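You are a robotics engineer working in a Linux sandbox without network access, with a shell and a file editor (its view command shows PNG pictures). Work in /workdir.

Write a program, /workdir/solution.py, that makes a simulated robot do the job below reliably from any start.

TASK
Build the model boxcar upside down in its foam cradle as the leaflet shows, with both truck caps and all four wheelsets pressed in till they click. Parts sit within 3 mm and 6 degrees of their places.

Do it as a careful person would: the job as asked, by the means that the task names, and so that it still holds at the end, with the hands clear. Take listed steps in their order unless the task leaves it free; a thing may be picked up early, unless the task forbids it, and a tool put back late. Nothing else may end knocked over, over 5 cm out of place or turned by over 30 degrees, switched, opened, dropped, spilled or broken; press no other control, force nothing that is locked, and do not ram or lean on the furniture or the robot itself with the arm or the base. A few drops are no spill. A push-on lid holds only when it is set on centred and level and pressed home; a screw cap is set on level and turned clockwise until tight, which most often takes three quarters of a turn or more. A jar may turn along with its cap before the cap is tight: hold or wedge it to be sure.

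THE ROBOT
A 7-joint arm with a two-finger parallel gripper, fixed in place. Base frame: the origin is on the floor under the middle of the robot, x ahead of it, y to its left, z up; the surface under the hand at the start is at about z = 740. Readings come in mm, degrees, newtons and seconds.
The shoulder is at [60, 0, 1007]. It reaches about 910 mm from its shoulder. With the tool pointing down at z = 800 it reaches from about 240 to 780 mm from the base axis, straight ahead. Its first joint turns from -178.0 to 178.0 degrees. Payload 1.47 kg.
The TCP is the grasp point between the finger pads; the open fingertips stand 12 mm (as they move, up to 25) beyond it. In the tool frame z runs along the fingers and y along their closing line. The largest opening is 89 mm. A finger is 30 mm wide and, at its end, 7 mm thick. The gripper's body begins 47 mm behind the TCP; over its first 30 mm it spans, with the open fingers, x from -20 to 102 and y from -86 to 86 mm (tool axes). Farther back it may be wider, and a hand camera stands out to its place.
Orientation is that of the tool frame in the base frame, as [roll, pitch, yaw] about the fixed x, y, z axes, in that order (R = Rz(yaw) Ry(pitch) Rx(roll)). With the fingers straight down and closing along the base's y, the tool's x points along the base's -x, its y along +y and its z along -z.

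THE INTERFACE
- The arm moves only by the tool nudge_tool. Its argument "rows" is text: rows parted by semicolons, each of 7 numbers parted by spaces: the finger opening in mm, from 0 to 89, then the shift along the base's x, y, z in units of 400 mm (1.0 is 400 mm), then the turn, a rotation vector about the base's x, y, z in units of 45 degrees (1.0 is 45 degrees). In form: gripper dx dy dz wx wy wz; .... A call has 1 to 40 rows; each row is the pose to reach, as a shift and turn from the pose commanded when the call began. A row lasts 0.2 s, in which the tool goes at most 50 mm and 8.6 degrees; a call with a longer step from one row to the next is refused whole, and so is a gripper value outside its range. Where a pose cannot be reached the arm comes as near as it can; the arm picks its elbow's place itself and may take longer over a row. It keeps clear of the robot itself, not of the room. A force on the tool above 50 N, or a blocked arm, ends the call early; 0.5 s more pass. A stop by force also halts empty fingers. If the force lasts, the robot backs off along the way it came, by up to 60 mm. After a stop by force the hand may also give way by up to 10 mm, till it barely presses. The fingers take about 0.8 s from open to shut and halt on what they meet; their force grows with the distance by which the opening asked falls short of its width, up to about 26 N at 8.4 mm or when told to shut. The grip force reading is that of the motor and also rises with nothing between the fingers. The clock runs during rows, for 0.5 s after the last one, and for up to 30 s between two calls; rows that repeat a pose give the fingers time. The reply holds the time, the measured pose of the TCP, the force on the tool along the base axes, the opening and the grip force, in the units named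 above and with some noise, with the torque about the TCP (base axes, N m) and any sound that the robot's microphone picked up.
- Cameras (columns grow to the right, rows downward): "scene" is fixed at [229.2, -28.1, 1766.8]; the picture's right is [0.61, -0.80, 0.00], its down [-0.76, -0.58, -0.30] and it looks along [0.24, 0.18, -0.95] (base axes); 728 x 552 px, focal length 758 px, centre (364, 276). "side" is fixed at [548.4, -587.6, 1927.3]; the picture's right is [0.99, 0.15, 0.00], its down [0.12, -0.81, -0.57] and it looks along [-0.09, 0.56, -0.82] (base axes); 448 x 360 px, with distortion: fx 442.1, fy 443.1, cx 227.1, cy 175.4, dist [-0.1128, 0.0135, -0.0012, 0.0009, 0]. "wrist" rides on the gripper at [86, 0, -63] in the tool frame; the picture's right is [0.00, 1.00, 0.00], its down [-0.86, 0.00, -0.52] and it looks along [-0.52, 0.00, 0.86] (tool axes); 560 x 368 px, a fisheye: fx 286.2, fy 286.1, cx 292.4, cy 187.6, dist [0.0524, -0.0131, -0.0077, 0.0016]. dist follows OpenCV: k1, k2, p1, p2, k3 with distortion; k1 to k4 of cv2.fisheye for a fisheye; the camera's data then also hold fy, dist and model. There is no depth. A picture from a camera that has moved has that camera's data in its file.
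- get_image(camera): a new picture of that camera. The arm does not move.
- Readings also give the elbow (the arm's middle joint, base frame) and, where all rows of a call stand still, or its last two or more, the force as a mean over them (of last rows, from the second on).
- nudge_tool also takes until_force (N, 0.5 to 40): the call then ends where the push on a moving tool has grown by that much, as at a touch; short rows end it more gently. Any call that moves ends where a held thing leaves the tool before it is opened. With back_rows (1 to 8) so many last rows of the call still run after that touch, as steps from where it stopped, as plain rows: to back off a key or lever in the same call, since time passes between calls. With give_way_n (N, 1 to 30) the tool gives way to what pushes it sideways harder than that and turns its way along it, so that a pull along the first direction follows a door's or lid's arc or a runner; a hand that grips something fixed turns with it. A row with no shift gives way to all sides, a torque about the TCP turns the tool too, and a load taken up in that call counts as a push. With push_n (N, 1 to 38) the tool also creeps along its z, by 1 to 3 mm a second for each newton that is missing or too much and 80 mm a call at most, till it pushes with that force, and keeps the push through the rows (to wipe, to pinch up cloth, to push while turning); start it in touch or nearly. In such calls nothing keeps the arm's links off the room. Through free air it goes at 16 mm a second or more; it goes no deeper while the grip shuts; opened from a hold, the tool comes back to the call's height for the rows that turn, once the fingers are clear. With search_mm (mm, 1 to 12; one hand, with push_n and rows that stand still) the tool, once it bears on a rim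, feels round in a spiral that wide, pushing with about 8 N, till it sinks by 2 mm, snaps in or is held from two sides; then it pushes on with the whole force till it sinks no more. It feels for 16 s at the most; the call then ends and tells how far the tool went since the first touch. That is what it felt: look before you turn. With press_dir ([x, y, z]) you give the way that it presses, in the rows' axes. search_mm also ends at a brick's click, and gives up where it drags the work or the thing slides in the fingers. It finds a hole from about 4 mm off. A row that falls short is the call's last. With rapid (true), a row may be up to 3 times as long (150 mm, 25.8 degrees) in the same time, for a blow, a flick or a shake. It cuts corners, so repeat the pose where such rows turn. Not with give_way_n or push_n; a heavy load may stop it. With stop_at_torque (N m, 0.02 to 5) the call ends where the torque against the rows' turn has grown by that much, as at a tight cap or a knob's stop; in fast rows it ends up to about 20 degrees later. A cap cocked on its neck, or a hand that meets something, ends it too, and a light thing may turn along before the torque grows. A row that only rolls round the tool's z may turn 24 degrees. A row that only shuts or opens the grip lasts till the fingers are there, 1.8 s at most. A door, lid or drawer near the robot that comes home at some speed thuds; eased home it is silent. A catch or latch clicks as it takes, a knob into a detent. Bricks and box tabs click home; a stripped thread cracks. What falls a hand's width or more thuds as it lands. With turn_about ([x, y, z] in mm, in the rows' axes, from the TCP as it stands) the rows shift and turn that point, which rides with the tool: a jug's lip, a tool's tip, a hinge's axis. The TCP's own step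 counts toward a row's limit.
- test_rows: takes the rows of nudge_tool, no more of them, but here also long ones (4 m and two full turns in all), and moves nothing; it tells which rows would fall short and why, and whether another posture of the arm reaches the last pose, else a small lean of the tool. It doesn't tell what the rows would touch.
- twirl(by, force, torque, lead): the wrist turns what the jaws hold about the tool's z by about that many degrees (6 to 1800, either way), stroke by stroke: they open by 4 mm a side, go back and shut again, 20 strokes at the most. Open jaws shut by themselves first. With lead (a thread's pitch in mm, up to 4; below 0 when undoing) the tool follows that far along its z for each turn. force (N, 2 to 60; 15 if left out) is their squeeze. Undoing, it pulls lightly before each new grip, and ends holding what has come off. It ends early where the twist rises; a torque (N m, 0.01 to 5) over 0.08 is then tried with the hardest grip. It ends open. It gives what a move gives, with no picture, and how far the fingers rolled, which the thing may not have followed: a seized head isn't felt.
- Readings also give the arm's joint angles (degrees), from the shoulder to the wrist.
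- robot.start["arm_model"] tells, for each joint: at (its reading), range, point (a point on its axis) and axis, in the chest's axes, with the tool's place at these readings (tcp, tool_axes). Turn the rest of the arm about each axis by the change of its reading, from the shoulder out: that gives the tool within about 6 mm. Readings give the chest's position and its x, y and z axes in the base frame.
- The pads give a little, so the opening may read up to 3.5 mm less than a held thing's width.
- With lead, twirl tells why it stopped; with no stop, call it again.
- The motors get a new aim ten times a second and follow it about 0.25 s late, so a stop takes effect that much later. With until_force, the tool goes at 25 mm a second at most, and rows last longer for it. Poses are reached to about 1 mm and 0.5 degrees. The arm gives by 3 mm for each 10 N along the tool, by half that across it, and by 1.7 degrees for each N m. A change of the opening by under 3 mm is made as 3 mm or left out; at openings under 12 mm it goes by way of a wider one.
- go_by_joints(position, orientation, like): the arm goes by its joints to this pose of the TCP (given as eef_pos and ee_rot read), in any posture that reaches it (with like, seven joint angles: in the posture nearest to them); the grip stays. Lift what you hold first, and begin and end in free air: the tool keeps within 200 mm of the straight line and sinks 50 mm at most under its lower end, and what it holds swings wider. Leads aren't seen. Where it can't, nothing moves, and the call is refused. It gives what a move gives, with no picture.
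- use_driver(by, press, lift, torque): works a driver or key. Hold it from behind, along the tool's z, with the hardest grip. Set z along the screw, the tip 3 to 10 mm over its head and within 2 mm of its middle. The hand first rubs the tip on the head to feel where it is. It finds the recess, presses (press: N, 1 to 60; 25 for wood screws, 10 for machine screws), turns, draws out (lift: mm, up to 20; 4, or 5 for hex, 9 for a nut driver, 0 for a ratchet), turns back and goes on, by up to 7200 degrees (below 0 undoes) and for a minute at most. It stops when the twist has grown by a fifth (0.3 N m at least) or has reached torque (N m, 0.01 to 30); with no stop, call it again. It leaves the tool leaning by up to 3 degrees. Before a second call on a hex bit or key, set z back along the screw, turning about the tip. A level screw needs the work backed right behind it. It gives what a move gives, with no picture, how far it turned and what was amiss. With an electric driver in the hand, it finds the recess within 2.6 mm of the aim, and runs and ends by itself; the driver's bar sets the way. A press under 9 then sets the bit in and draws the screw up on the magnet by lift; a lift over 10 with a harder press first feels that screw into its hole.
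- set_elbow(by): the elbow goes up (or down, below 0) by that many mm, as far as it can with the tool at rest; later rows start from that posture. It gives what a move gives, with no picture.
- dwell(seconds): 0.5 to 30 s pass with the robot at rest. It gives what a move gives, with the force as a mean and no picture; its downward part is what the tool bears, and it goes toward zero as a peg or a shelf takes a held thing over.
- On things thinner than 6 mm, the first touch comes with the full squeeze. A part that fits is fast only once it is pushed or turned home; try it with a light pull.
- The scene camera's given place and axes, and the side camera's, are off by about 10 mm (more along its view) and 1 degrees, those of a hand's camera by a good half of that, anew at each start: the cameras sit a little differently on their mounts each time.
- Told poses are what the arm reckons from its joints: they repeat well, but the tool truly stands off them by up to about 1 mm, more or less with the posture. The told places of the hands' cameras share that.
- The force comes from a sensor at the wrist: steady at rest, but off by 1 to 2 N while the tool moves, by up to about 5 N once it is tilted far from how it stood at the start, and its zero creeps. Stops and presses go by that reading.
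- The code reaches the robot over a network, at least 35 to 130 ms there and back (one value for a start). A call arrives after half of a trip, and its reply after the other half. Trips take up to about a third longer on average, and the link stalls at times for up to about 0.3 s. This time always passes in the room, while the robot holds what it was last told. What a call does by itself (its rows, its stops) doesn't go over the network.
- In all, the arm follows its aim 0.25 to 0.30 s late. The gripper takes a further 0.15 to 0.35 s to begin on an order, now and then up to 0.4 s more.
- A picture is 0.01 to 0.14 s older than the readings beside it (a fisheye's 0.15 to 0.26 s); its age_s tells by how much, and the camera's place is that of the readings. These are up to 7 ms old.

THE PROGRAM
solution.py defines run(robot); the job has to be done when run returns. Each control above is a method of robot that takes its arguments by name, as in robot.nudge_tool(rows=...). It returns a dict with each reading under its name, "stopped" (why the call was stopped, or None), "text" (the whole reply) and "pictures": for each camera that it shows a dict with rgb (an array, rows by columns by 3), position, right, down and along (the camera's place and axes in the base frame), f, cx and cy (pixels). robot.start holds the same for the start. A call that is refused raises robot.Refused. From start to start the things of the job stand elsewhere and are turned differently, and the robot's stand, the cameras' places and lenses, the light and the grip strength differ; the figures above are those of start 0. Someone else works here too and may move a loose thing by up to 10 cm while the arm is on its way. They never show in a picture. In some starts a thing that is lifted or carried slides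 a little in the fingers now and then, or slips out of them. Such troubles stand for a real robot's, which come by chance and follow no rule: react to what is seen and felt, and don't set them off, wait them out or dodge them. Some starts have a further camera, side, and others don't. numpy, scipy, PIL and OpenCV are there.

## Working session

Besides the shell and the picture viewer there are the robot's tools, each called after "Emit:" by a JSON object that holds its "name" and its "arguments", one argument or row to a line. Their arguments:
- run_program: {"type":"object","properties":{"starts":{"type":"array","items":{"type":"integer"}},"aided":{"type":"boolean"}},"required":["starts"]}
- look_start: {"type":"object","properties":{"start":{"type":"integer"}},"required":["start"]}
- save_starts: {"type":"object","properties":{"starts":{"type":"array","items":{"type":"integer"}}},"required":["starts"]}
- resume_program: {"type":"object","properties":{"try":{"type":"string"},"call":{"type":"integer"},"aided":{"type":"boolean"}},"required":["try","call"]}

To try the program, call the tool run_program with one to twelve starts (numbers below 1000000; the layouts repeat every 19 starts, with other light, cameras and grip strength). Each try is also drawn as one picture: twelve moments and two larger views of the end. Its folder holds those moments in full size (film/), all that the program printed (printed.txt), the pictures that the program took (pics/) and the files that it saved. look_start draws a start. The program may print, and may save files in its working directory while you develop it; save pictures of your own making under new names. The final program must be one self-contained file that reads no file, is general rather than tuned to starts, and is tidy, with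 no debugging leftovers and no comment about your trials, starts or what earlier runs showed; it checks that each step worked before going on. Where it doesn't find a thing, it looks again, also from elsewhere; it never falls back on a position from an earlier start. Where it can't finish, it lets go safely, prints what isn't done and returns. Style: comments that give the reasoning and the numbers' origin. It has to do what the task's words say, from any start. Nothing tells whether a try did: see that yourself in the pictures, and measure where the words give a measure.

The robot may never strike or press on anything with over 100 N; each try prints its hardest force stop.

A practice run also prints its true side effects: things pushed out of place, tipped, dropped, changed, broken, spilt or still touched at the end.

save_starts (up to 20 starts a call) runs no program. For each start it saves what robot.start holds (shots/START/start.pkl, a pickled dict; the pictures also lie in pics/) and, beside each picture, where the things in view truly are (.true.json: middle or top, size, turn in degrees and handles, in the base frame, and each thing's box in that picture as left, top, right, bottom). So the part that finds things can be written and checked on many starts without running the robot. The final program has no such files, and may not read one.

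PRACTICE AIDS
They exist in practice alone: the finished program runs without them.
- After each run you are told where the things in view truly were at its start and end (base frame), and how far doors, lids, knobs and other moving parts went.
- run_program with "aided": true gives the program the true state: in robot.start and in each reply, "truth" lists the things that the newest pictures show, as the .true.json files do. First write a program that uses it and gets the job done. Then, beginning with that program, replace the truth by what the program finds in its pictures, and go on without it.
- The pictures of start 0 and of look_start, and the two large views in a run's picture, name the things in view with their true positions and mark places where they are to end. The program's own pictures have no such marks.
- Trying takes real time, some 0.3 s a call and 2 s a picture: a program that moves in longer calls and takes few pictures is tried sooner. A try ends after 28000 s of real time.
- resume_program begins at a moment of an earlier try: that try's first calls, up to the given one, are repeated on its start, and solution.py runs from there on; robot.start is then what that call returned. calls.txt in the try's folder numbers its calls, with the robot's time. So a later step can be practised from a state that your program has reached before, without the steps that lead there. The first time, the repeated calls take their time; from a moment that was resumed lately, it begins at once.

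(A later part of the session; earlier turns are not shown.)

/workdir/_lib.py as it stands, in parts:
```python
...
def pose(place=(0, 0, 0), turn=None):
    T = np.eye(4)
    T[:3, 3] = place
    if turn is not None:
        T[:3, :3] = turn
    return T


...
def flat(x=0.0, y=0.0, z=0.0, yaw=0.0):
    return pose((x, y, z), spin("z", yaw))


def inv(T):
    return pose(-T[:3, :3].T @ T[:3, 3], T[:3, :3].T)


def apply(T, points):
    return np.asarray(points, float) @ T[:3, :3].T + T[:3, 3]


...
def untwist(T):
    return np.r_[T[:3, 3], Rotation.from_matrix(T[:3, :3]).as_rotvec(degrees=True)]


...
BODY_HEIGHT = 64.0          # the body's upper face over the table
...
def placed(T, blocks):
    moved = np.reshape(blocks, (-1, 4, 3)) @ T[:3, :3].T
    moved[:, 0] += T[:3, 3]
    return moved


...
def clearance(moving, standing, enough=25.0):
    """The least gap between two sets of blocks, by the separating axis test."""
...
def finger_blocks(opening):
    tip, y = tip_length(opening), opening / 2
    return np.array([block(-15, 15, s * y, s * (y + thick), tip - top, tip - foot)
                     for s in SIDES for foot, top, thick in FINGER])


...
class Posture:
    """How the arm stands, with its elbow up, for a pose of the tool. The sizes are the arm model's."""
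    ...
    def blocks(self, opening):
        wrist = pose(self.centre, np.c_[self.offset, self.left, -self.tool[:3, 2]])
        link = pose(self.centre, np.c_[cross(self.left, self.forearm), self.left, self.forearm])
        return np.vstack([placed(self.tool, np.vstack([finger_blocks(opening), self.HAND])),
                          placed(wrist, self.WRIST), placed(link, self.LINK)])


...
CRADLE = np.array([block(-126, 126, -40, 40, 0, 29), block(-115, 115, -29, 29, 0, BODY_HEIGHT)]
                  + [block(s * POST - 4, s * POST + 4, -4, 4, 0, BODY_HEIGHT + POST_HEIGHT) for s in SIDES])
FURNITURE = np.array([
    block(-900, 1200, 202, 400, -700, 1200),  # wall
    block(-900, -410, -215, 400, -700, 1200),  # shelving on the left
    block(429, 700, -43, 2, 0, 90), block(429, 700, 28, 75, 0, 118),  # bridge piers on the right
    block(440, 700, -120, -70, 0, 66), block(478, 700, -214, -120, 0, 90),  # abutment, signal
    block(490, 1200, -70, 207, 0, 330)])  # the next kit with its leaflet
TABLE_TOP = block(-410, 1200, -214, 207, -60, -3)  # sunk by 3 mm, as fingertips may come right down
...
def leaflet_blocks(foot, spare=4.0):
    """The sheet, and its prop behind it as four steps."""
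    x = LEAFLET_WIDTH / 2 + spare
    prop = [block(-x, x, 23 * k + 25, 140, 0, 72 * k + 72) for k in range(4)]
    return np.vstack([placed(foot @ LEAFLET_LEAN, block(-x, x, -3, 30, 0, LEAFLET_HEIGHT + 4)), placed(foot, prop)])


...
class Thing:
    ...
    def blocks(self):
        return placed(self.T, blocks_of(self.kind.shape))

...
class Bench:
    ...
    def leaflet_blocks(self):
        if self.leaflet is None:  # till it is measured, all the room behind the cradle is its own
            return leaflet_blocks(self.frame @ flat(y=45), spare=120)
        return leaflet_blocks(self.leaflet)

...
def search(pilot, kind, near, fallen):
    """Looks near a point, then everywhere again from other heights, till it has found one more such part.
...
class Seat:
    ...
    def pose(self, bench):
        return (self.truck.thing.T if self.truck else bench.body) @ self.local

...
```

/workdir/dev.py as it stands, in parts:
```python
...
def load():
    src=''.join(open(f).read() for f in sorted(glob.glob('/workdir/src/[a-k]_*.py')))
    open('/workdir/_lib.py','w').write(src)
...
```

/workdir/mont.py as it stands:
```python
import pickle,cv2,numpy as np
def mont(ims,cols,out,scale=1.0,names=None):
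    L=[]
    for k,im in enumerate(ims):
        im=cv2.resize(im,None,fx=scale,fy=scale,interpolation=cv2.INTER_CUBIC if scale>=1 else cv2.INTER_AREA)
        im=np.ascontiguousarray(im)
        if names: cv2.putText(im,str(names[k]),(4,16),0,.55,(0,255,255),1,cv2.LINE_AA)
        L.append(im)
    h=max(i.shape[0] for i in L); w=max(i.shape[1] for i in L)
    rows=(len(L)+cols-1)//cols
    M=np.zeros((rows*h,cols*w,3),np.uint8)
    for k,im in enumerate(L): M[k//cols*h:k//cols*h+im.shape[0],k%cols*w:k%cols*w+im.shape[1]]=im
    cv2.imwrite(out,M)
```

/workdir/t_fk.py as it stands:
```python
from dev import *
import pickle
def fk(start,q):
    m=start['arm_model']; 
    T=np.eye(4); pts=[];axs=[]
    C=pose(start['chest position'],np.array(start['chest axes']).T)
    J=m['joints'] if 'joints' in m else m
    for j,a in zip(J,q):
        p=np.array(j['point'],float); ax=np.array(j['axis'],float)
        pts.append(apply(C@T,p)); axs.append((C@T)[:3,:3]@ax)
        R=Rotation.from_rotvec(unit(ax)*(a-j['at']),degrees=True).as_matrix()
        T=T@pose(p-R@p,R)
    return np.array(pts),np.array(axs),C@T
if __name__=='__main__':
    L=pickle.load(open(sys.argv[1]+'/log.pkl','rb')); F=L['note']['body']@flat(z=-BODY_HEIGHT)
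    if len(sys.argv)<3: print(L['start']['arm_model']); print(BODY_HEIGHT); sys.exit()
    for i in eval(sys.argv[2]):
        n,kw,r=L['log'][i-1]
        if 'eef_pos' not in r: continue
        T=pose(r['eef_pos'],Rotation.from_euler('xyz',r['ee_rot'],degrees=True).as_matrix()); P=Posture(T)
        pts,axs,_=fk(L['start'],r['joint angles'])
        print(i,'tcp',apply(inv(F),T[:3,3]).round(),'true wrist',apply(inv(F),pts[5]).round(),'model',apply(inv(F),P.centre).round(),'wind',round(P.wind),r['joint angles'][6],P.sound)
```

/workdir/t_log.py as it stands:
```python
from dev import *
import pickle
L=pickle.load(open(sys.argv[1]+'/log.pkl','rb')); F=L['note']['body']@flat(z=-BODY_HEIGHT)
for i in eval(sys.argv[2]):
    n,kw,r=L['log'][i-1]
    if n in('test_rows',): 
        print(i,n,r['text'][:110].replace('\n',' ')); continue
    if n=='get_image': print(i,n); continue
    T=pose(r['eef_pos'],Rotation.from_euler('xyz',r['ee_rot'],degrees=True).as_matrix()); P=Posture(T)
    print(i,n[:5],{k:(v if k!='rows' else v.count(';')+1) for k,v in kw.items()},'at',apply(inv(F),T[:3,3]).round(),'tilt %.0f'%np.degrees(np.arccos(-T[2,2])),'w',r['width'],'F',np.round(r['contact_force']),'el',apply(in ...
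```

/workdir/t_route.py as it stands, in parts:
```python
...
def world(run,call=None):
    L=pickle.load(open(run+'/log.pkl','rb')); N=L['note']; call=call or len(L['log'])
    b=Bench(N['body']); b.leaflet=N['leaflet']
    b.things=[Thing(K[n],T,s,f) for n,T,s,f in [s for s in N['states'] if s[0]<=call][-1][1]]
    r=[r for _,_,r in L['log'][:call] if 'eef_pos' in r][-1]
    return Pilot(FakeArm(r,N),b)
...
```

```bash
cd /workdir && python - <<'E'
s=open('t_fk.py').read()
s=s.replace("""    J=m['joints'] if 'joints' in m else m
    for j,a in zip(J,q):
        p=np.array(j['point'],float); ax=np.array(j['axis'],float)
""","""    for p,ax,at,a in zip(m['point'],m['axis'],m['at'],q):
        p=np.array(p,float); ax=np.array(ax,float); j={'at':at}
""")
open('t_fk.py','w').write(s)
E
python t_fk.py runs/023_start213 "range(249,270)"; python t_log.py runs/023_start215 "range(44,68)" | cut -c1-330;  python t_fk.py runs/023_start215 "range(44,68)"
```

```text
249 tcp [210.   1.  88.] true wrist [153. -49. 335.] model [164. -59. 335.] wind 7 -4.8 True
250 tcp [209.   1.  88.] true wrist [156. -52. 335.] model [164. -59. 335.] wind 7 -1.2 True
252 tcp [210.   1.  76.] true wrist [ 304. -150.  263.] model [ 304. -146.  267.] wind -110 -105.3 True
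253 tcp [210.   1.  46.] true wrist [ 329. -168.  201.] model [ 330. -161.  207.] wind -132 -125.6 True
254 tcp [210.   1.  70.] true wrist [ 329. -168.  225.] model [ 330. -163.  230.] wind -130 -124.2 True
255 tcp [210.   1.  70.] true wrist [ 329. -168.  224.] model [ 330. -163.  230.] wind -130 -124.2 True
257 tcp [ 210. -139.   72.] true wrist [  68. -124.  286.] model [  91. -126.  300.] wind 125 104.5 True
258 tcp [210. -27.  78.] true wrist [  6.  36. 224.] model [ 22.  42. 242.] wind 133 114.3 True
259 tcp [210. -27.  79.] true wrist [ 16.  39. 237.] model [ 22.  42. 243.] wind 133 126.3 True
260 tcp [209. -27.  78.] true wrist [ 18.  40. 239.] model [ 22.  42. 242.] wind 133 129.5 True
262 tcp [210.   1.  45.] true wrist [ 13. -29. 210.] model [ 14. -26. 212.] wind 138 136.2 True
263 tcp [210.   1.  45.] true wrist [ 13. -29. 210.] model [ 14. -26. 212.] wind 139 136.2 True
264 tcp [210.   1.  45.] true wrist [ 13. -29. 210.] model [ 14. -26. 212.] wind 139 136.2 True
265 tcp [184.   4.  59.] true wrist [-14. -26. 223.] model [-12. -24. 226.] wind 138 135.8 True
266 tcp [184.   4.  59.] true wrist [-14. -26. 223.] model [-12. -23. 225.] wind 138 135.8 True
267 tcp [184.   4.  59.] true wrist [-14. -26. 223.] model [-12. -23. 225.] wind 138 135.8 True
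269 tcp [125.   7. 165.] true wrist [ 28. -59. 395.] model [ 29. -59. 396.] wind 87 86.6 True
44 nudge {'rows': 3} at [-297.  115.   72.] tilt 0 w 34.0 F [ 0.  0. -0.] el [-139. -244.  472.] J [63, 36, 5, 92, -4, 52, 159]  
45 nudge {'rows': 3} at [-295.  115.   53.] tilt 0 w 34.0 F [-0.  0.  0.] el [-141. -238.  465.] J [64, 38, 4, 93, -4, 49, 159]  
46 nudge {'rows': 18, 'until_force': 2.0} at [-295.  115.   27.] tilt 0 w 34.0 F [ 0. -0. -0.] el [-145. -230.  455.] J [64, 41, 4, 93, -4, 46, 159]  
47 nudge {'rows': 3} at [-295.  115.   27.] tilt 0 w 22.0 F [-0. -0. -0.] el [-145. -230.  455.] J [64, 41, 4, 93, -4, 46, 159]  
48 nudge {'rows': 5} at [-296.  115.   58.] tilt 0 w 22.0 F [ 0.  0. -2.] el [-141. -239.  466.] J [64, 38, 4, 93, -4, 50, 159]  
49 test_rows every row is in reach
50 nudge {'rows': 36} at [-250.  -85.  110.] tilt 0 w 22.0 F [-0.  0. -1.] el [ -89. -407.  561.] J [64, -1, 8, 140, 0, 42, 57]  
51 nudge {'rows': 35} at [-297.   95.   87.] tilt 0 w 22.0 F [ 0. -0. -2.] el [-138. -263.  489.] J [65, 32, 4, 98, -2, 51, -111]  
52 test_rows every row is in reach
53 nudge {'rows': 36} at [-280.   18.   78.] tilt 62 w 22.0 F [ 0. -1. -2.] el [ -78. -224.  464.] J [48, 38, -1, 102, 57, 81, -143] stopped in row 28: the arm was blocked (hand on something outside); the commanded pose is  
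54 test_rows would fall short: row 31, 32, 33, 34, 35, 36 (row 31: the arm is stretched; short by 4.0 mm and 0.0 degrees; n
55 test_rows would fall short: row 32, 33, 34, 35, 36, 37, 38 (row 32: the arm is stretched; short by 5.0 mm and 0.0 degree
56 test_rows would fall short: row 23, 24, 25, 26, 27, 28 (row 23: the arm is stretched; short by 24.0 mm and 0.0 degrees; 
57 test_rows every row is in reach
58 nudge {'rows': 15} at [-262.  -75.  170.] tilt 62 w 22.0 F [ 0. -0. -2.] el [ -68. -330.  540.] J [45, 13, 0, 125, 55, 83, -141]  
59 nudge {'rows': 9} at [-250. -140.  170.] tilt 55 w 35.6 F [ 0. -1. -1.] el [ -69. -406.  562.] J [45, -2, 1, 140, 51, 77, -140]  thud, thud, thud
60 nudge {'rows': 3} at [-250. -140.  195.] tilt 55 w 35.6 F [ 0. -1. -1.] el [ -69. -421.  563.] J [45, -5, 1, 139, 50, 80, -137]  
61 nudge {'rows': 3} at [-250. -140.  195.] tilt 55 w 0.0 F [ 0. -1. -1.] el [ -68. -420.  564.] J [45, -5, 1, 139, 50, 80, -137]  
62 test_rows every row is in reach
63 nudge {'rows': 36} at [-299.   73.   80.] tilt 61 w 9.6 F [-3. -4.  2.] el [ -70. -256.  494.] J [43, 30, 10, 117, 83, 52, -143] stopped in row 35: the force on the tool passed its limit at 50 N (the readings are from a 
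64 nudge {'rows': 3} at [-300.   71.   80.] tilt 61 w 24.0 F [-1. -1. -1.] el [ -71. -256.  495.] J [43, 30, 11, 117, 84, 52, -144]  
65 nudge {'rows': 3} at [-272.   69.   94.] tilt 61 w 24.0 F [-1. -0.  0.] el [ -61. -265.  501.] J [40, 28, 9, 118, 80, 56, -142]  
66 nudge {'rows': 3} at [-272.   69.   94.] tilt 61 w 0.0 F [ 0. -0. -1.] el [ -61. -265.  502.] J [40, 28, 9, 118, 80, 56, -142]  
67 test_rows every row is in reach
44 tcp [-297.  115.   72.] true wrist [-266.   46.  319.] model [-269.   45.  320.] wind 156 158.6 True
45 tcp [-295.  115.   53.] true wrist [-265.   46.  301.] model [-267.   45.  301.] wind 157 159.0 True
46 tcp [-295.  115.   27.] true wrist [-265.   46.  274.] model [-267.   45.  275.] wind 157 159.1 True
47 tcp [-295.  115.   27.] true wrist [-264.   46.  274.] model [-267.   45.  275.] wind 157 159.0 True
48 tcp [-296.  115.   58.] true wrist [-265.   46.  304.] model [-268.   45.  305.] wind 157 158.8 True
50 tcp [-250.  -85.  110.] true wrist [-216. -152.  357.] model [-216. -152.  357.] wind 58 57.3 True
51 tcp [-297.   95.   87.] true wrist [-265.   25.  334.] model [-267.   24.  334.] wind -112 -111.0 True
53 tcp [-280.   18.   78.] true wrist [-88.  51. 248.] model [-87.  51. 247.] wind -143 -143.2 True
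58 tcp [-262.  -75.  170.] true wrist [-69. -43. 338.] model [-69. -44. 338.] wind -141 -141.4 True
59 tcp [-250. -140.  170.] true wrist [ -76. -118.  360.] model [ -75. -118.  359.] wind -140 -140.3 True
60 tcp [-250. -140.  195.] true wrist [ -74. -120.  382.] model [ -73. -120.  382.] wind -137 -137.3 True
61 tcp [-250. -140.  195.] true wrist [ -74. -120.  382.] model [ -73. -120.  382.] wind -137 -137.4 True
63 tcp [-299.   73.   80.] true wrist [-123.   -7.  252.] model [-123.   -7.  252.] wind -143 -143.0 True
64 tcp [-300.   71.   80.] true wrist [-125.  -10.  251.] model [-125.  -10.  252.] wind -144 -143.5 True
65 tcp [-272.   69.   94.] true wrist [-93.  -9. 263.] model [-94.  -9. 263.] wind -142 -141.5 True
66 tcp [-272.   69.   94.] true wrist [-94.  -9. 263.] model [-94.  -9. 264.] wind -142 -141.5 True
```

```bash
cd /workdir && cat > t_stops.py <<'E'
from dev import *
import pickle,glob
for run in sorted(glob.glob(sys.argv[1]+'_start*')):
    L=pickle.load(open(run+'/log.pkl','rb')); F=L['note']['body']@flat(z=-BODY_HEIGHT)
    for i,(n,kw,r) in enumerate(L['log'],1):
        s=str(r.get('stopped') or ''); h=str(r.get('heard') or '')
        if ('blocked' in s or re.search(r'\d+ N',s) or re.search('thud|crash|crack',h)) and 'eef_pos' in r:
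            T=pose(r['eef_pos'],Rotation.from_euler('xyz',r['ee_rot'],degrees=True).as_matrix())
            print(run[5:],i,n[:5],[k for k in kw if k!='rows'],'at',apply(inv(F),T[:3,3]).round(),'tilt %.0f'%np.degrees(np.arccos(-T[2,2])),'w',r['width'],np.round(r['joint angles']).astype(int).tolist(),s[:100],'|',h)
E
python t_stops.py runs/023; python t_stops.py runs/022
```

```text
023_start203 322 nudge [] at [-155. -117.   70.] tilt 53 w 3.9 [58, 34, -6, 105, 36, 87, -156] stopped in row 29: the force on the tool passed its limit at 62 N (the readings are from after the s | 
023_start203 526 nudge [] at [-62. -48. 131.] tilt 0 w 51.1 [69, 5, -12, 128, 1, 47, -83]  | thud, thud, thud
023_start203 974 nudge [] at [-98. -71. 131.] tilt 0 w 51.1 [44, 3, 18, 131, -1, 46, -74]  | thud
023_start204 301 nudge [] at [-195.  -68.  134.] tilt 0 w 27.7 [46, 0, -4, 134, 0, 47, -23]  | thud
023_start212 265 nudge [] at [-131.   -0.  124.] tilt 0 w 26.4 [66, 22, -21, 107, 10, 52, 84]  | thud
023_start213 258 nudge [] at [210. -27.  78.] tilt 61 w 0.0 [58, 64, -49, 82, -17, 66, 114] stopped in row 17: the arm was blocked (hand on something outside); the commanded pose is now the me | crash, thud
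023_start214 532 nudge [] at [-222.  -88.  161.] tilt 0 w 26.7 [33, 10, 6, 116, -1, 54, -24]  | thud
023_start214 533 nudge [] at [-222.  -88.  161.] tilt 0 w 0.0 [33, 10, 6, 116, -1, 54, -24]  | thud, thud
023_start214 644 nudge [] at [-337.  -99.   70.] tilt 4 w 26.1 [30, 35, 22, 98, -16, 54, -60] stopped in row 15: the force on the tool passed its limit at 64 N (the readings are from after the s | 
023_start214 646 nudge [] at [-343.  -91.   72.] tilt 5 w 26.1 [30, 38, 23, 92, -18, 59, -67] stopped in row 4: the force on the tool passed its limit at 66 N (the readings are from after the st | 
023_start214 649 nudge [] at [-330. -102.   77.] tilt 9 w 26.1 [43, 35, 8, 93, -10, 61, -63] stopped in row 5: the force on the tool passed its limit at 71 N (the readings are from after the st | 
023_start214 651 nudge [] at [-306. -103.   76.] tilt 8 w 26.1 [40, 30, 8, 101, -9, 57, -65] stopped in row 4: the force on the tool passed its limit at 50 N (the readings are from after the st | 
023_start215 53 nudge [] at [-280.   18.   78.] tilt 62 w 22.0 [48, 38, -1, 102, 57, 81, -143] stopped in row 28: the arm was blocked (hand on something outside); the commanded pose is now the me | 
023_start215 59 nudge [] at [-250. -140.  170.] tilt 55 w 35.6 [45, -2, 1, 140, 51, 77, -140]  | thud, thud, thud
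023_start215 63 nudge [] at [-299.   73.   80.] tilt 61 w 9.6 [43, 30, 10, 117, 83, 52, -143] stopped in row 35: the force on the tool passed its limit at 50 N (the readings are from after the s | 
```

```bash
cd /workdir && cat > t_gap.py <<'E'
from t_route import *
names=['f']*len(finger_blocks(0))+['palm','body','cam','neck','wrist','link']
for run,call in eval(sys.argv[1]):
    p=world('runs/'+run,call); b=p.bench; P=Posture(p.arm.tool); F=b.frame
    print(run,call,'axes in bench frame: x',(inv(F)@P.tool)[:3,0].round(2),'y',(inv(F)@P.tool)[:3,1].round(2),'z',(inv(F)@P.tool)[:3,2].round(2),'leaflet',untwist(inv(F)@b.leaflet).round() if b.leaflet is not None else None)
    obs=[('table',placed(F,TABLE_TOP)),('cradle',placed(F,CRADLE)),('furn',placed(F,FURNITURE)),('leaf',b.leaflet_blocks())]+[(t.kind.name,t.blocks()) for t in b.things]
    for n,blk in zip(names,P.blocks(p.arm.width)):
        g=[(o,round(clearance(blk[None],B,60))) for o,B in obs]; g=[x for x in g if x[1]<45]
        if g: print('   ',n,g)
E
python t_gap.py "[('023_start213',258),('023_start215',53),('023_start215',63),('023_start203',322),('023_start214',644),('023_start214',649)]"; grep -n "FINGER =\|def tip_length" -A4 src/*.py | head -30
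```

```text
023_start213 258 axes in bench frame: x [ 0.39 -0.28  0.88] y [-0.59 -0.81 -0.  ] z [ 0.71 -0.52 -0.48] leaflet [ 0. 74.  0.  0.  0.  0.]
    f [('coupler', 38)]
    f [('cradle', 37), ('underframe', 34), ('coupler', 24)]
    palm [('cradle', 25), ('leaf', 33), ('underframe', 23), ('coupler', 15)]
    body [('cradle', 7), ('leaf', -5), ('steel weight', 36), ('underframe', 6), ('coupler', -1)]
    cam [('coupler', 39)]
    neck [('cradle', 37), ('furn', 16), ('leaf', -55), ('steel weight', 32), ('underframe', 27), ('coupler', 38)]
    wrist [('leaf', 11)]
    link [('leaf', 24)]
023_start215 53 axes in bench frame: x [-0.43 -0.18  0.88] y [-0.39  0.92 -0.  ] z [-0.81 -0.35 -0.47] leaflet [-5. 66.  0. -0. -0.  1.]
    f [('leaf', 27)]
    palm [('leaf', 4)]
    body [('cradle', 38), ('leaf', -37)]
    cam [('leaf', 23)]
    neck [('cradle', 38), ('furn', 23), ('leaf', -58)]
    wrist [('leaf', -9)]
    link [('leaf', 7)]
023_start215 63 axes in bench frame: x [-0.49  0.04  0.87] y [0.15 0.99 0.04] z [-0.86  0.15 -0.49] leaflet [-5. 66.  0. -0. -0.  1.]
    f [('leaf', 32)]
    f [('leaf', 43)]
    f [('leaf', 17)]
    palm [('leaf', -8)]
    body [('leaf', -32)]
    cam [('leaf', 14)]
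    neck [('leaf', -3)]
    wrist [('leaf', 42)]
023_start203 322 axes in bench frame: x [-0.33 -0.51  0.8 ] y [-0.82  0.57  0.02] z [-0.46 -0.65 -0.61] leaflet [-1. 75.  0. -0. -0.  0.]
    f [('truck cap', 32)]
    f [('truck cap', 43)]
    f [('truck cap', 33)]
    f [('truck cap', 44)]
    palm [('cradle', 39), ('underframe', 40), ('coupler', 36), ('truck frame', 29)]
    body [('cradle', 19), ('underframe', 20), ('coupler', 16), ('truck frame', 6)]
    neck [('cradle', 37), ('leaf', 8), ('underframe', 42), ('truck frame', 32)]
023_start214 644 axes in bench frame: x [-0.87 -0.48 -0.03] y [-0.48  0.87 -0.05] z [ 0.06 -0.03 -1.  ] leaflet [28. 56.  0. -0. -0.  1.]
    f [('truck cap', 39), ('truck cap', 35)]
    f [('truck cap', 35)]
    f [('furn', 41)]
    f [('furn', 30)]
    palm [('furn', 20)]
    body [('furn', -3)]
    cam [('furn', -36)]
    neck [('furn', -14)]
    wrist [('furn', 25)]
    link [('furn', 30)]
023_start214 649 axes in bench frame: x [-0.87 -0.48 -0.12] y [-0.47  0.88 -0.11] z [ 0.16 -0.04 -0.99] leaflet [28. 56.  0. -0. -0.  1.]
    f [('truck cap', 42)]
    f [('truck cap', 42)]
    f [('furn', 32)]
    palm [('furn', 19)]
    body [('furn', -11)]
    cam [('furn', -38)]
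    neck [('furn', -37)]
    wrist [('furn', 4)]
    link [('furn', 13)]
src/c_parts.py:121:def tip_length(opening):
src/c_parts.py-122-    """How far the fingertips stand beyond the TCP: they swing on 55 mm links (checked by touch)."""
src/c_parts.py-123-    return np.sqrt(55.0**2 - (opening / 2 - 9.0) ** 2) - 29.8
src/c_parts.py-124-
src/c_parts.py-125-
--
src/c_parts.py:127:FINGER = ((0, 18, 7), (18, 38, 14), (38, 54, 22), (52, 80, 42))
src/c_parts.py-128-
src/c_parts.py-129-
src/c_parts.py-130-@functools.lru_cache(None)
src/c_parts.py-131-def finger_screen(opening):
```

```bash
cd /workdir && cat src/i_grasp.py
```

```text
# ---------------------------------------------------------------- choosing a grasp

HOVER = 45.0  # the last picture of a part is taken from this far back along the fingers


class Grasp:
    """A way to take a part that stands upright: the tool's pose in the part's frame, with the jaws shut on it.

    The tilt, about the closing line, gains reach and keeps the wrist from walls. The slide runs
    along the pads. With a skew, the pads meet the part at an angle. A part is fitted only from a
    square and upright grasp; the others serve to bring it to where there is room for that.
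    """

    def __init__(self, kind, grip, turn, tilt, slide, skew):
        self.kind, self.grip, self.width, self.skew = kind, grip, grip.width, skew
        self.dev = (grip.width, turn, tilt, slide, skew)
        axes, tip_to_tcp = downward(turn + skew) @ spin("y", tilt), flat(z=-tip_length(grip.width))
        first = grip is kind.grips[0]
        self.rolls = first and kind is WHEELSET  # a tilt about the axle leaves the hold as it is
        self.fits = first and not skew and abs(slide) < 10 and (self.rolls or not tilt)
        if self.rolls:
            in_tips = flat(slide, 0, -grip.point[2]) @ tip_to_tcp
            self.in_part = pose(turn=axes) @ in_tips
            self.in_hand = inv(pose(turn=downward(turn)) @ in_tips)
            self.depth = grip.top - grip.point[2]
        else:
            # The lower corner of a tilted fingertip, 15 mm from its middle, has to stay off the floor.
            t = np.radians(tilt)
            height = max(grip.point[2], grip.floor + 15 * abs(np.sin(t)))
            self.in_part = flat(*grip.point[:2], height, turn + skew) @ flat(slide, yaw=-turn - skew)
            self.in_part = self.in_part @ pose(turn=axes) @ tip_to_tcp
            self.in_hand = inv(self.in_part) @ flat(yaw=turn * (kind is CAP))  # x runs along the pads
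            self.depth = grip.top - height + slide * np.tan(t) if abs(slide) < 15 * np.cos(t) - 1.5 else 0
        self.thin = self.depth < 4.5 and grip.floor < 1 and not self.rolls
        # The pads' edges meet skewed faces sooner.
        s = np.radians(abs(skew))
        self.span = (grip.width + 30 * np.sin(s)) / np.cos(s)
        self.cost = (abs(tilt) * (0.3 if self.rolls else 1) + slide**2 / 6 + 2 * abs(skew)
                     + (0 if self.fits else 100 + 8 * max(0, 5 - self.depth)))

    def __str__(self): return 'w%g turn %d tilt %d slide %d skew %d' % self.dev

    def passes(self):
        """Whether the fingers get past the rest of the part."""
        fingers = placed(self.in_part, finger_blocks(self.span + 6))
        return self.rolls or not self.skew or clearance(fingers, blocks_of(self.kind.shape)) > 1

    def suits(self, tool, obstacles):
        return self.passes

    def tool(self, T):
        """The tool's pose for a part at T. Only a grip on both wheels follows a wheelset's lean."""
        if not self.rolls:
            T = flat(*apply(T, self.grip.point * [1, 1, 0]), yaw_of(T)) @ flat(*self.grip.point * [-1, -1, 0])
        return T @ self.in_part

    def releases(self):
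        """Ways to set the part down at the origin: the tool's pose, and the part's once it is let go."""
        lying = flat(*-self.kind.middle[:2], -self.kind.low[2])
        yield lying @ self.in_part, lying


@functools.lru_cache(None)
def grasps_of(kind):
    tilts, skews = (0, 12, -12, 24, -24, 34, 43, 50), (0,) if kind is CAP else (0, 15, -15, 30, -30, 45, -45)
    ways = list(itertools.product(tilts, (0, 5, -5, 9, -9, 12, -12), skews))
    options = [Grasp(kind, grip, turn, *how) for grip in kind.grips for turn in grip.turns
               for how in (ways[:1] if grip.exact else ways)]
    # Beyond 30 degrees of skew, only a thin wall is sure to swing in line with the pads.
    sound = [grasp for grasp in options if grasp.depth > 2.4 and (abs(grasp.skew) < 45 or grasp.width < 10)]
    return sorted(sound, key=lambda grasp: grasp.cost)


def extent(blocks, directions):
    """How far the blocks reach along each of the directions."""
    along = directions @ np.swapaxes(blocks, 1, 2)
    return (along[..., 0] + abs(along[..., 1:]).sum(-1)).max(0)


class Pinch:
    """A way to take a part that lies askew, so as to set it down more nearly upright. It serves as a grasp."""

    fits = thin = False
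    # The hand may let go with any of these tilts and rolls.
    TILTS, ROLLS = np.meshgrid(np.arange(-63.0, 71, 7), np.arange(-42.0, 43, 7))
    AXES = downward(0) @ spin("xy", np.c_[ROLLS.ravel(), TILTS.ravel()])

    def __init__(self, kind, in_part, width, cost):
        self.kind, self.in_part, self.in_hand, self.width, self.span = kind, in_part, inv(in_part), width, width
        downs = -self.AXES[:, 2]
        self.rests = kind.rest(downs @ self.in_hand[:3, :3])
        # The lowest point of the part, of the opened fingers or of the hand comes down to the table.
        self.heights = np.max([(downs @ apply(self.in_hand, kind.shape.corners).T).max(1),
                               extent(finger_blocks(round(width) + 12), downs) + 1, extent(Posture.HAND, downs) + 8], axis=0)
        falls = self.heights - downs @ apply(self.in_hand, kind.hull[0])
        falls -= (self.rests @ (kind.shape.corners - kind.hull[0]).T).max(1)
        leans = np.degrees(np.arccos(np.clip((-self.rests @ kind.rolls[:, :3, 2].T).max(1), -1, 1)))
        # A way counts as its worst neighbour does, since the part's pose is known to a few degrees only.
        leans = cv2.dilate(leans.reshape(self.TILTS.shape), np.ones((3, 3)))
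        self.costs = (1.5 * leans + 0.4 * abs(self.TILTS) + 0.6 * abs(self.ROLLS)).ravel() + 1.5 * falls
        self.cost = cost + self.costs.min()

    def __str__(self): return 'pinch w%.0f %s cost %.0f rel %.0f' % (self.width, self.dev, self.cost, self.costs.min())

    def suits(self, tool, obstacles):
        """Whether the jaws shut on nothing but the part."""
        return clearance(placed(tool, finger_blocks(round(self.width))), obstacles) > -0.5

    def tool(self, T):
        return T @ self.in_part

    def releases(self):
        for k in np.argsort(self.costs)[[0, 1, 3, 7, 15, 31, 63, 127]]:
            tool = pose(self.heights[k] * UP, self.AXES[k])
            held = tool @ self.in_hand
            corners = apply(held, self.kind.shape.corners)
            fallen = tipping(held[:3, :3] @ self.rests[k], -UP, corners[corners[:, 2].argmin()]) @ held
            middle = apply(fallen, self.kind.middle) * [1, 1, 0]
            yield shifted(tool, -middle), shifted(fallen, -middle - apply(fallen, self.kind.shape.corners)[:, 2].min() * UP)


def bite(points, centre):
    """For a part's points as seen from the fingertips: (width, its middle, cost) of the hold, or None.

    The width has to be the same with the pads 1.5 mm off, and they have to bear on opposite patches.
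    """
    inner, outer = (points[(abs(points[:, 0]) < 15 + slack) & (points[:, 2] < slack)] for slack in (-1.5, 1.5))
    if len(inner) < 8 or np.ptp(outer[:, 1]) > min(np.ptp(inner[:, 1]) + 0.5, 75) or outer[:, 2].min() < -55:
        return None
    across = inner[:, 1]
    patches = inner[across < across.min() + 0.3, ::2], inner[across > across.max() - 0.3, ::2]
    low, high = np.maximum(*(patch.min(0) for patch in patches)), np.minimum(*(patch.max(0) for patch in patches))
    if (high - low).min() < -0.5 or norm(high - low) < 0.8:
        return None
    cost = 3 * max(0, 8 - norm(high - low)) + 4 * max(0, 5 + low[1]) + 0.3 * norm((low + high) / 2 - centre[::2])
    return np.ptp(across), (across.min() + across.max()) / 2, cost


def pinches(thing, level):
    """The pinches across each of a part's axes that is within 40 degrees of level, the best first."""
    kind, T, options = thing.kind, thing.T, []
    lines = T[:3, :3].T
    if kind in (CAP, WHEELSET):
        axis = lines[2 if kind is CAP else 1]
        lines = [axis, *Rotation.from_rotvec(np.outer(range(0, 180, 30), axis), degrees=True).apply(unit(cross(axis, UP + 1e-3)))]
    for line, way, tilt in itertools.product(lines, SIDES, (0, 18, -18, 33, -33, 48, 62)):
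        if abs(line[2]) > np.sin(np.radians(40)):
            continue
        along = unit(line * line[2] - UP)
        axes = np.c_[cross(way * line, along), way * line, along] @ spin("y", tilt)
        points, centre = apply(T, kind.skin) @ axes, apply(T, kind.hull[0]) @ axes
        low, high = points.min(0), points.max(0)
        for x in np.arange(low[0] - 10, high[0] + 10, max(3, (high - low)[0] / 20)):
            strip = points[abs(points[:, 0] - x) < 17]
            for z in strip[:, 2].min() + np.array([3.5, 5, 7, 10, 14, 20]):
                hold = bite(strip - (x, 0, z), centre - (x, 0, z))
                if hold:
                    width, y, cost = hold
                    tips = pose(axes @ (x, y, z), axes)
                    if tips[2, 3] - abs(axes[2, :2]) @ (15, width / 2 + 13) > level + 0.3:
                        cost += 0.4 * abs(tilt) + 40 * abs(line[2])
                        options.append(Pinch(kind, inv(T) @ tips @ flat(z=-tip_length(width)), width, cost))
                        options[-1].dev = 'tilt %d incline %.0f' % (tilt, np.degrees(np.arcsin(line[2])))
    return sorted(options, key=lambda pinch: pinch.cost)


def room_for(tool, opening, obstacles):
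    """The least gap around the hand on its way in and up, or -inf where the arm can't do that."""
    way = [tool @ flat(z=-back) for back in (0, HOVER / 2, HOVER)] + [shifted(tool, 30 * UP)]
    moving = []
    for posture in map(Posture, way):
        if opening > 89 or not posture.sound or abs(posture.wind) > 168:
            return -np.inf
        moving.append(posture.blocks(opening))
    return clearance(np.vstack(moving), obstacles)


def ranked_grasps(thing, bench, dearest=np.inf, without=()):
    """The few best grasps that have room, as (cost, grasp, opening)."""
    obstacles, options = bench.blocks(without=[thing, *without]), []
    for grasp in pinches(thing, bench.level) if thing.askew else grasps_of(thing.kind):
        if grasp.cost > (options[3][0] if len(options) > 3 else dearest):
            break
        tool = grasp.tool(thing.T)
        for play in (12, 6):
            room = room_for(tool, grasp.span + play, obstacles)
            if room > 0.5 and grasp.suits(tool, obstacles):
                wind = abs(Posture(tool).wind)
                cost = grasp.cost + 8 * max(0, 3.3 - room) + 12 - play + 0.02 * wind + 2 * max(0, wind - 145)
                options = sorted(options + [(cost, grasp, grasp.span + play)], key=lambda option: option[0])
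            if not -5 < room < 3:
                break
    return options[:4]


def drags(thing, bench):
    """Ways to pull a part to open ground with the shut fingertips on its top: (tool, shift), the best first."""
    kind, obstacles = thing.kind, bench.blocks(without=[thing])
    beside, pulls = obstacles[1:], []  # all but the table
    snug = min(1.0, clearance(thing.blocks(), beside) - 0.5)
    for heading, length in itertools.product(range(0, 360, 15), (30, 50, 75)):
        shift = length * spin("z", heading)[:, 0]
        way = [Thing(kind, shifted(thing.T, t * shift)) for t in np.linspace(0.1, 1, 10)]
        gap = least((clearance(there.blocks(), beside, 70) for there in way), snug)
        if gap is not None and bench.over_table(way[-1].middle(), 25):
            reach = norm((way[-1].middle() - SHOULDER)[:2])
            pulls.append((clearance(way[-1].blocks(), beside, 70) - 0.3 * length - max(0, reach - 620), shift))
    tops = [middle + t * max(halves[:2], key=norm) + halves[2] for middle, *halves in blocks_of(kind.shape)
            for t in (0, -0.7, 0.7) if (middle + halves[2])[2] > kind.high[2] - 0.1]
    if thing.askew:
        tops = [kind.skin[apply(thing.T, kind.skin)[:, 2].argmax()]]
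    # The fingertips bear with their middle, near one end, or tilted and with their lower edge.
    for holds in (((0, 0), (12, 14), (-12, -14)), ((0, 12), (0, -12)), ((24, 14), (34, 14), (48, 14))):
        for _, shift in sorted(pulls, key=lambda pull: -pull[0])[:12]:
            for (tilt, slide), top, heading in itertools.product(holds, tops, range(0, 360, 20)):
                tool = pose(apply(thing.T, top), downward(heading) @ spin("y", tilt)) @ flat(slide, 0, -tip_length(0))
                if least((room_for(shifted(tool, t * shift), 0, obstacles) for t in (0, 1, 0.5)), 2):
                    yield tool, shift
                    break
```

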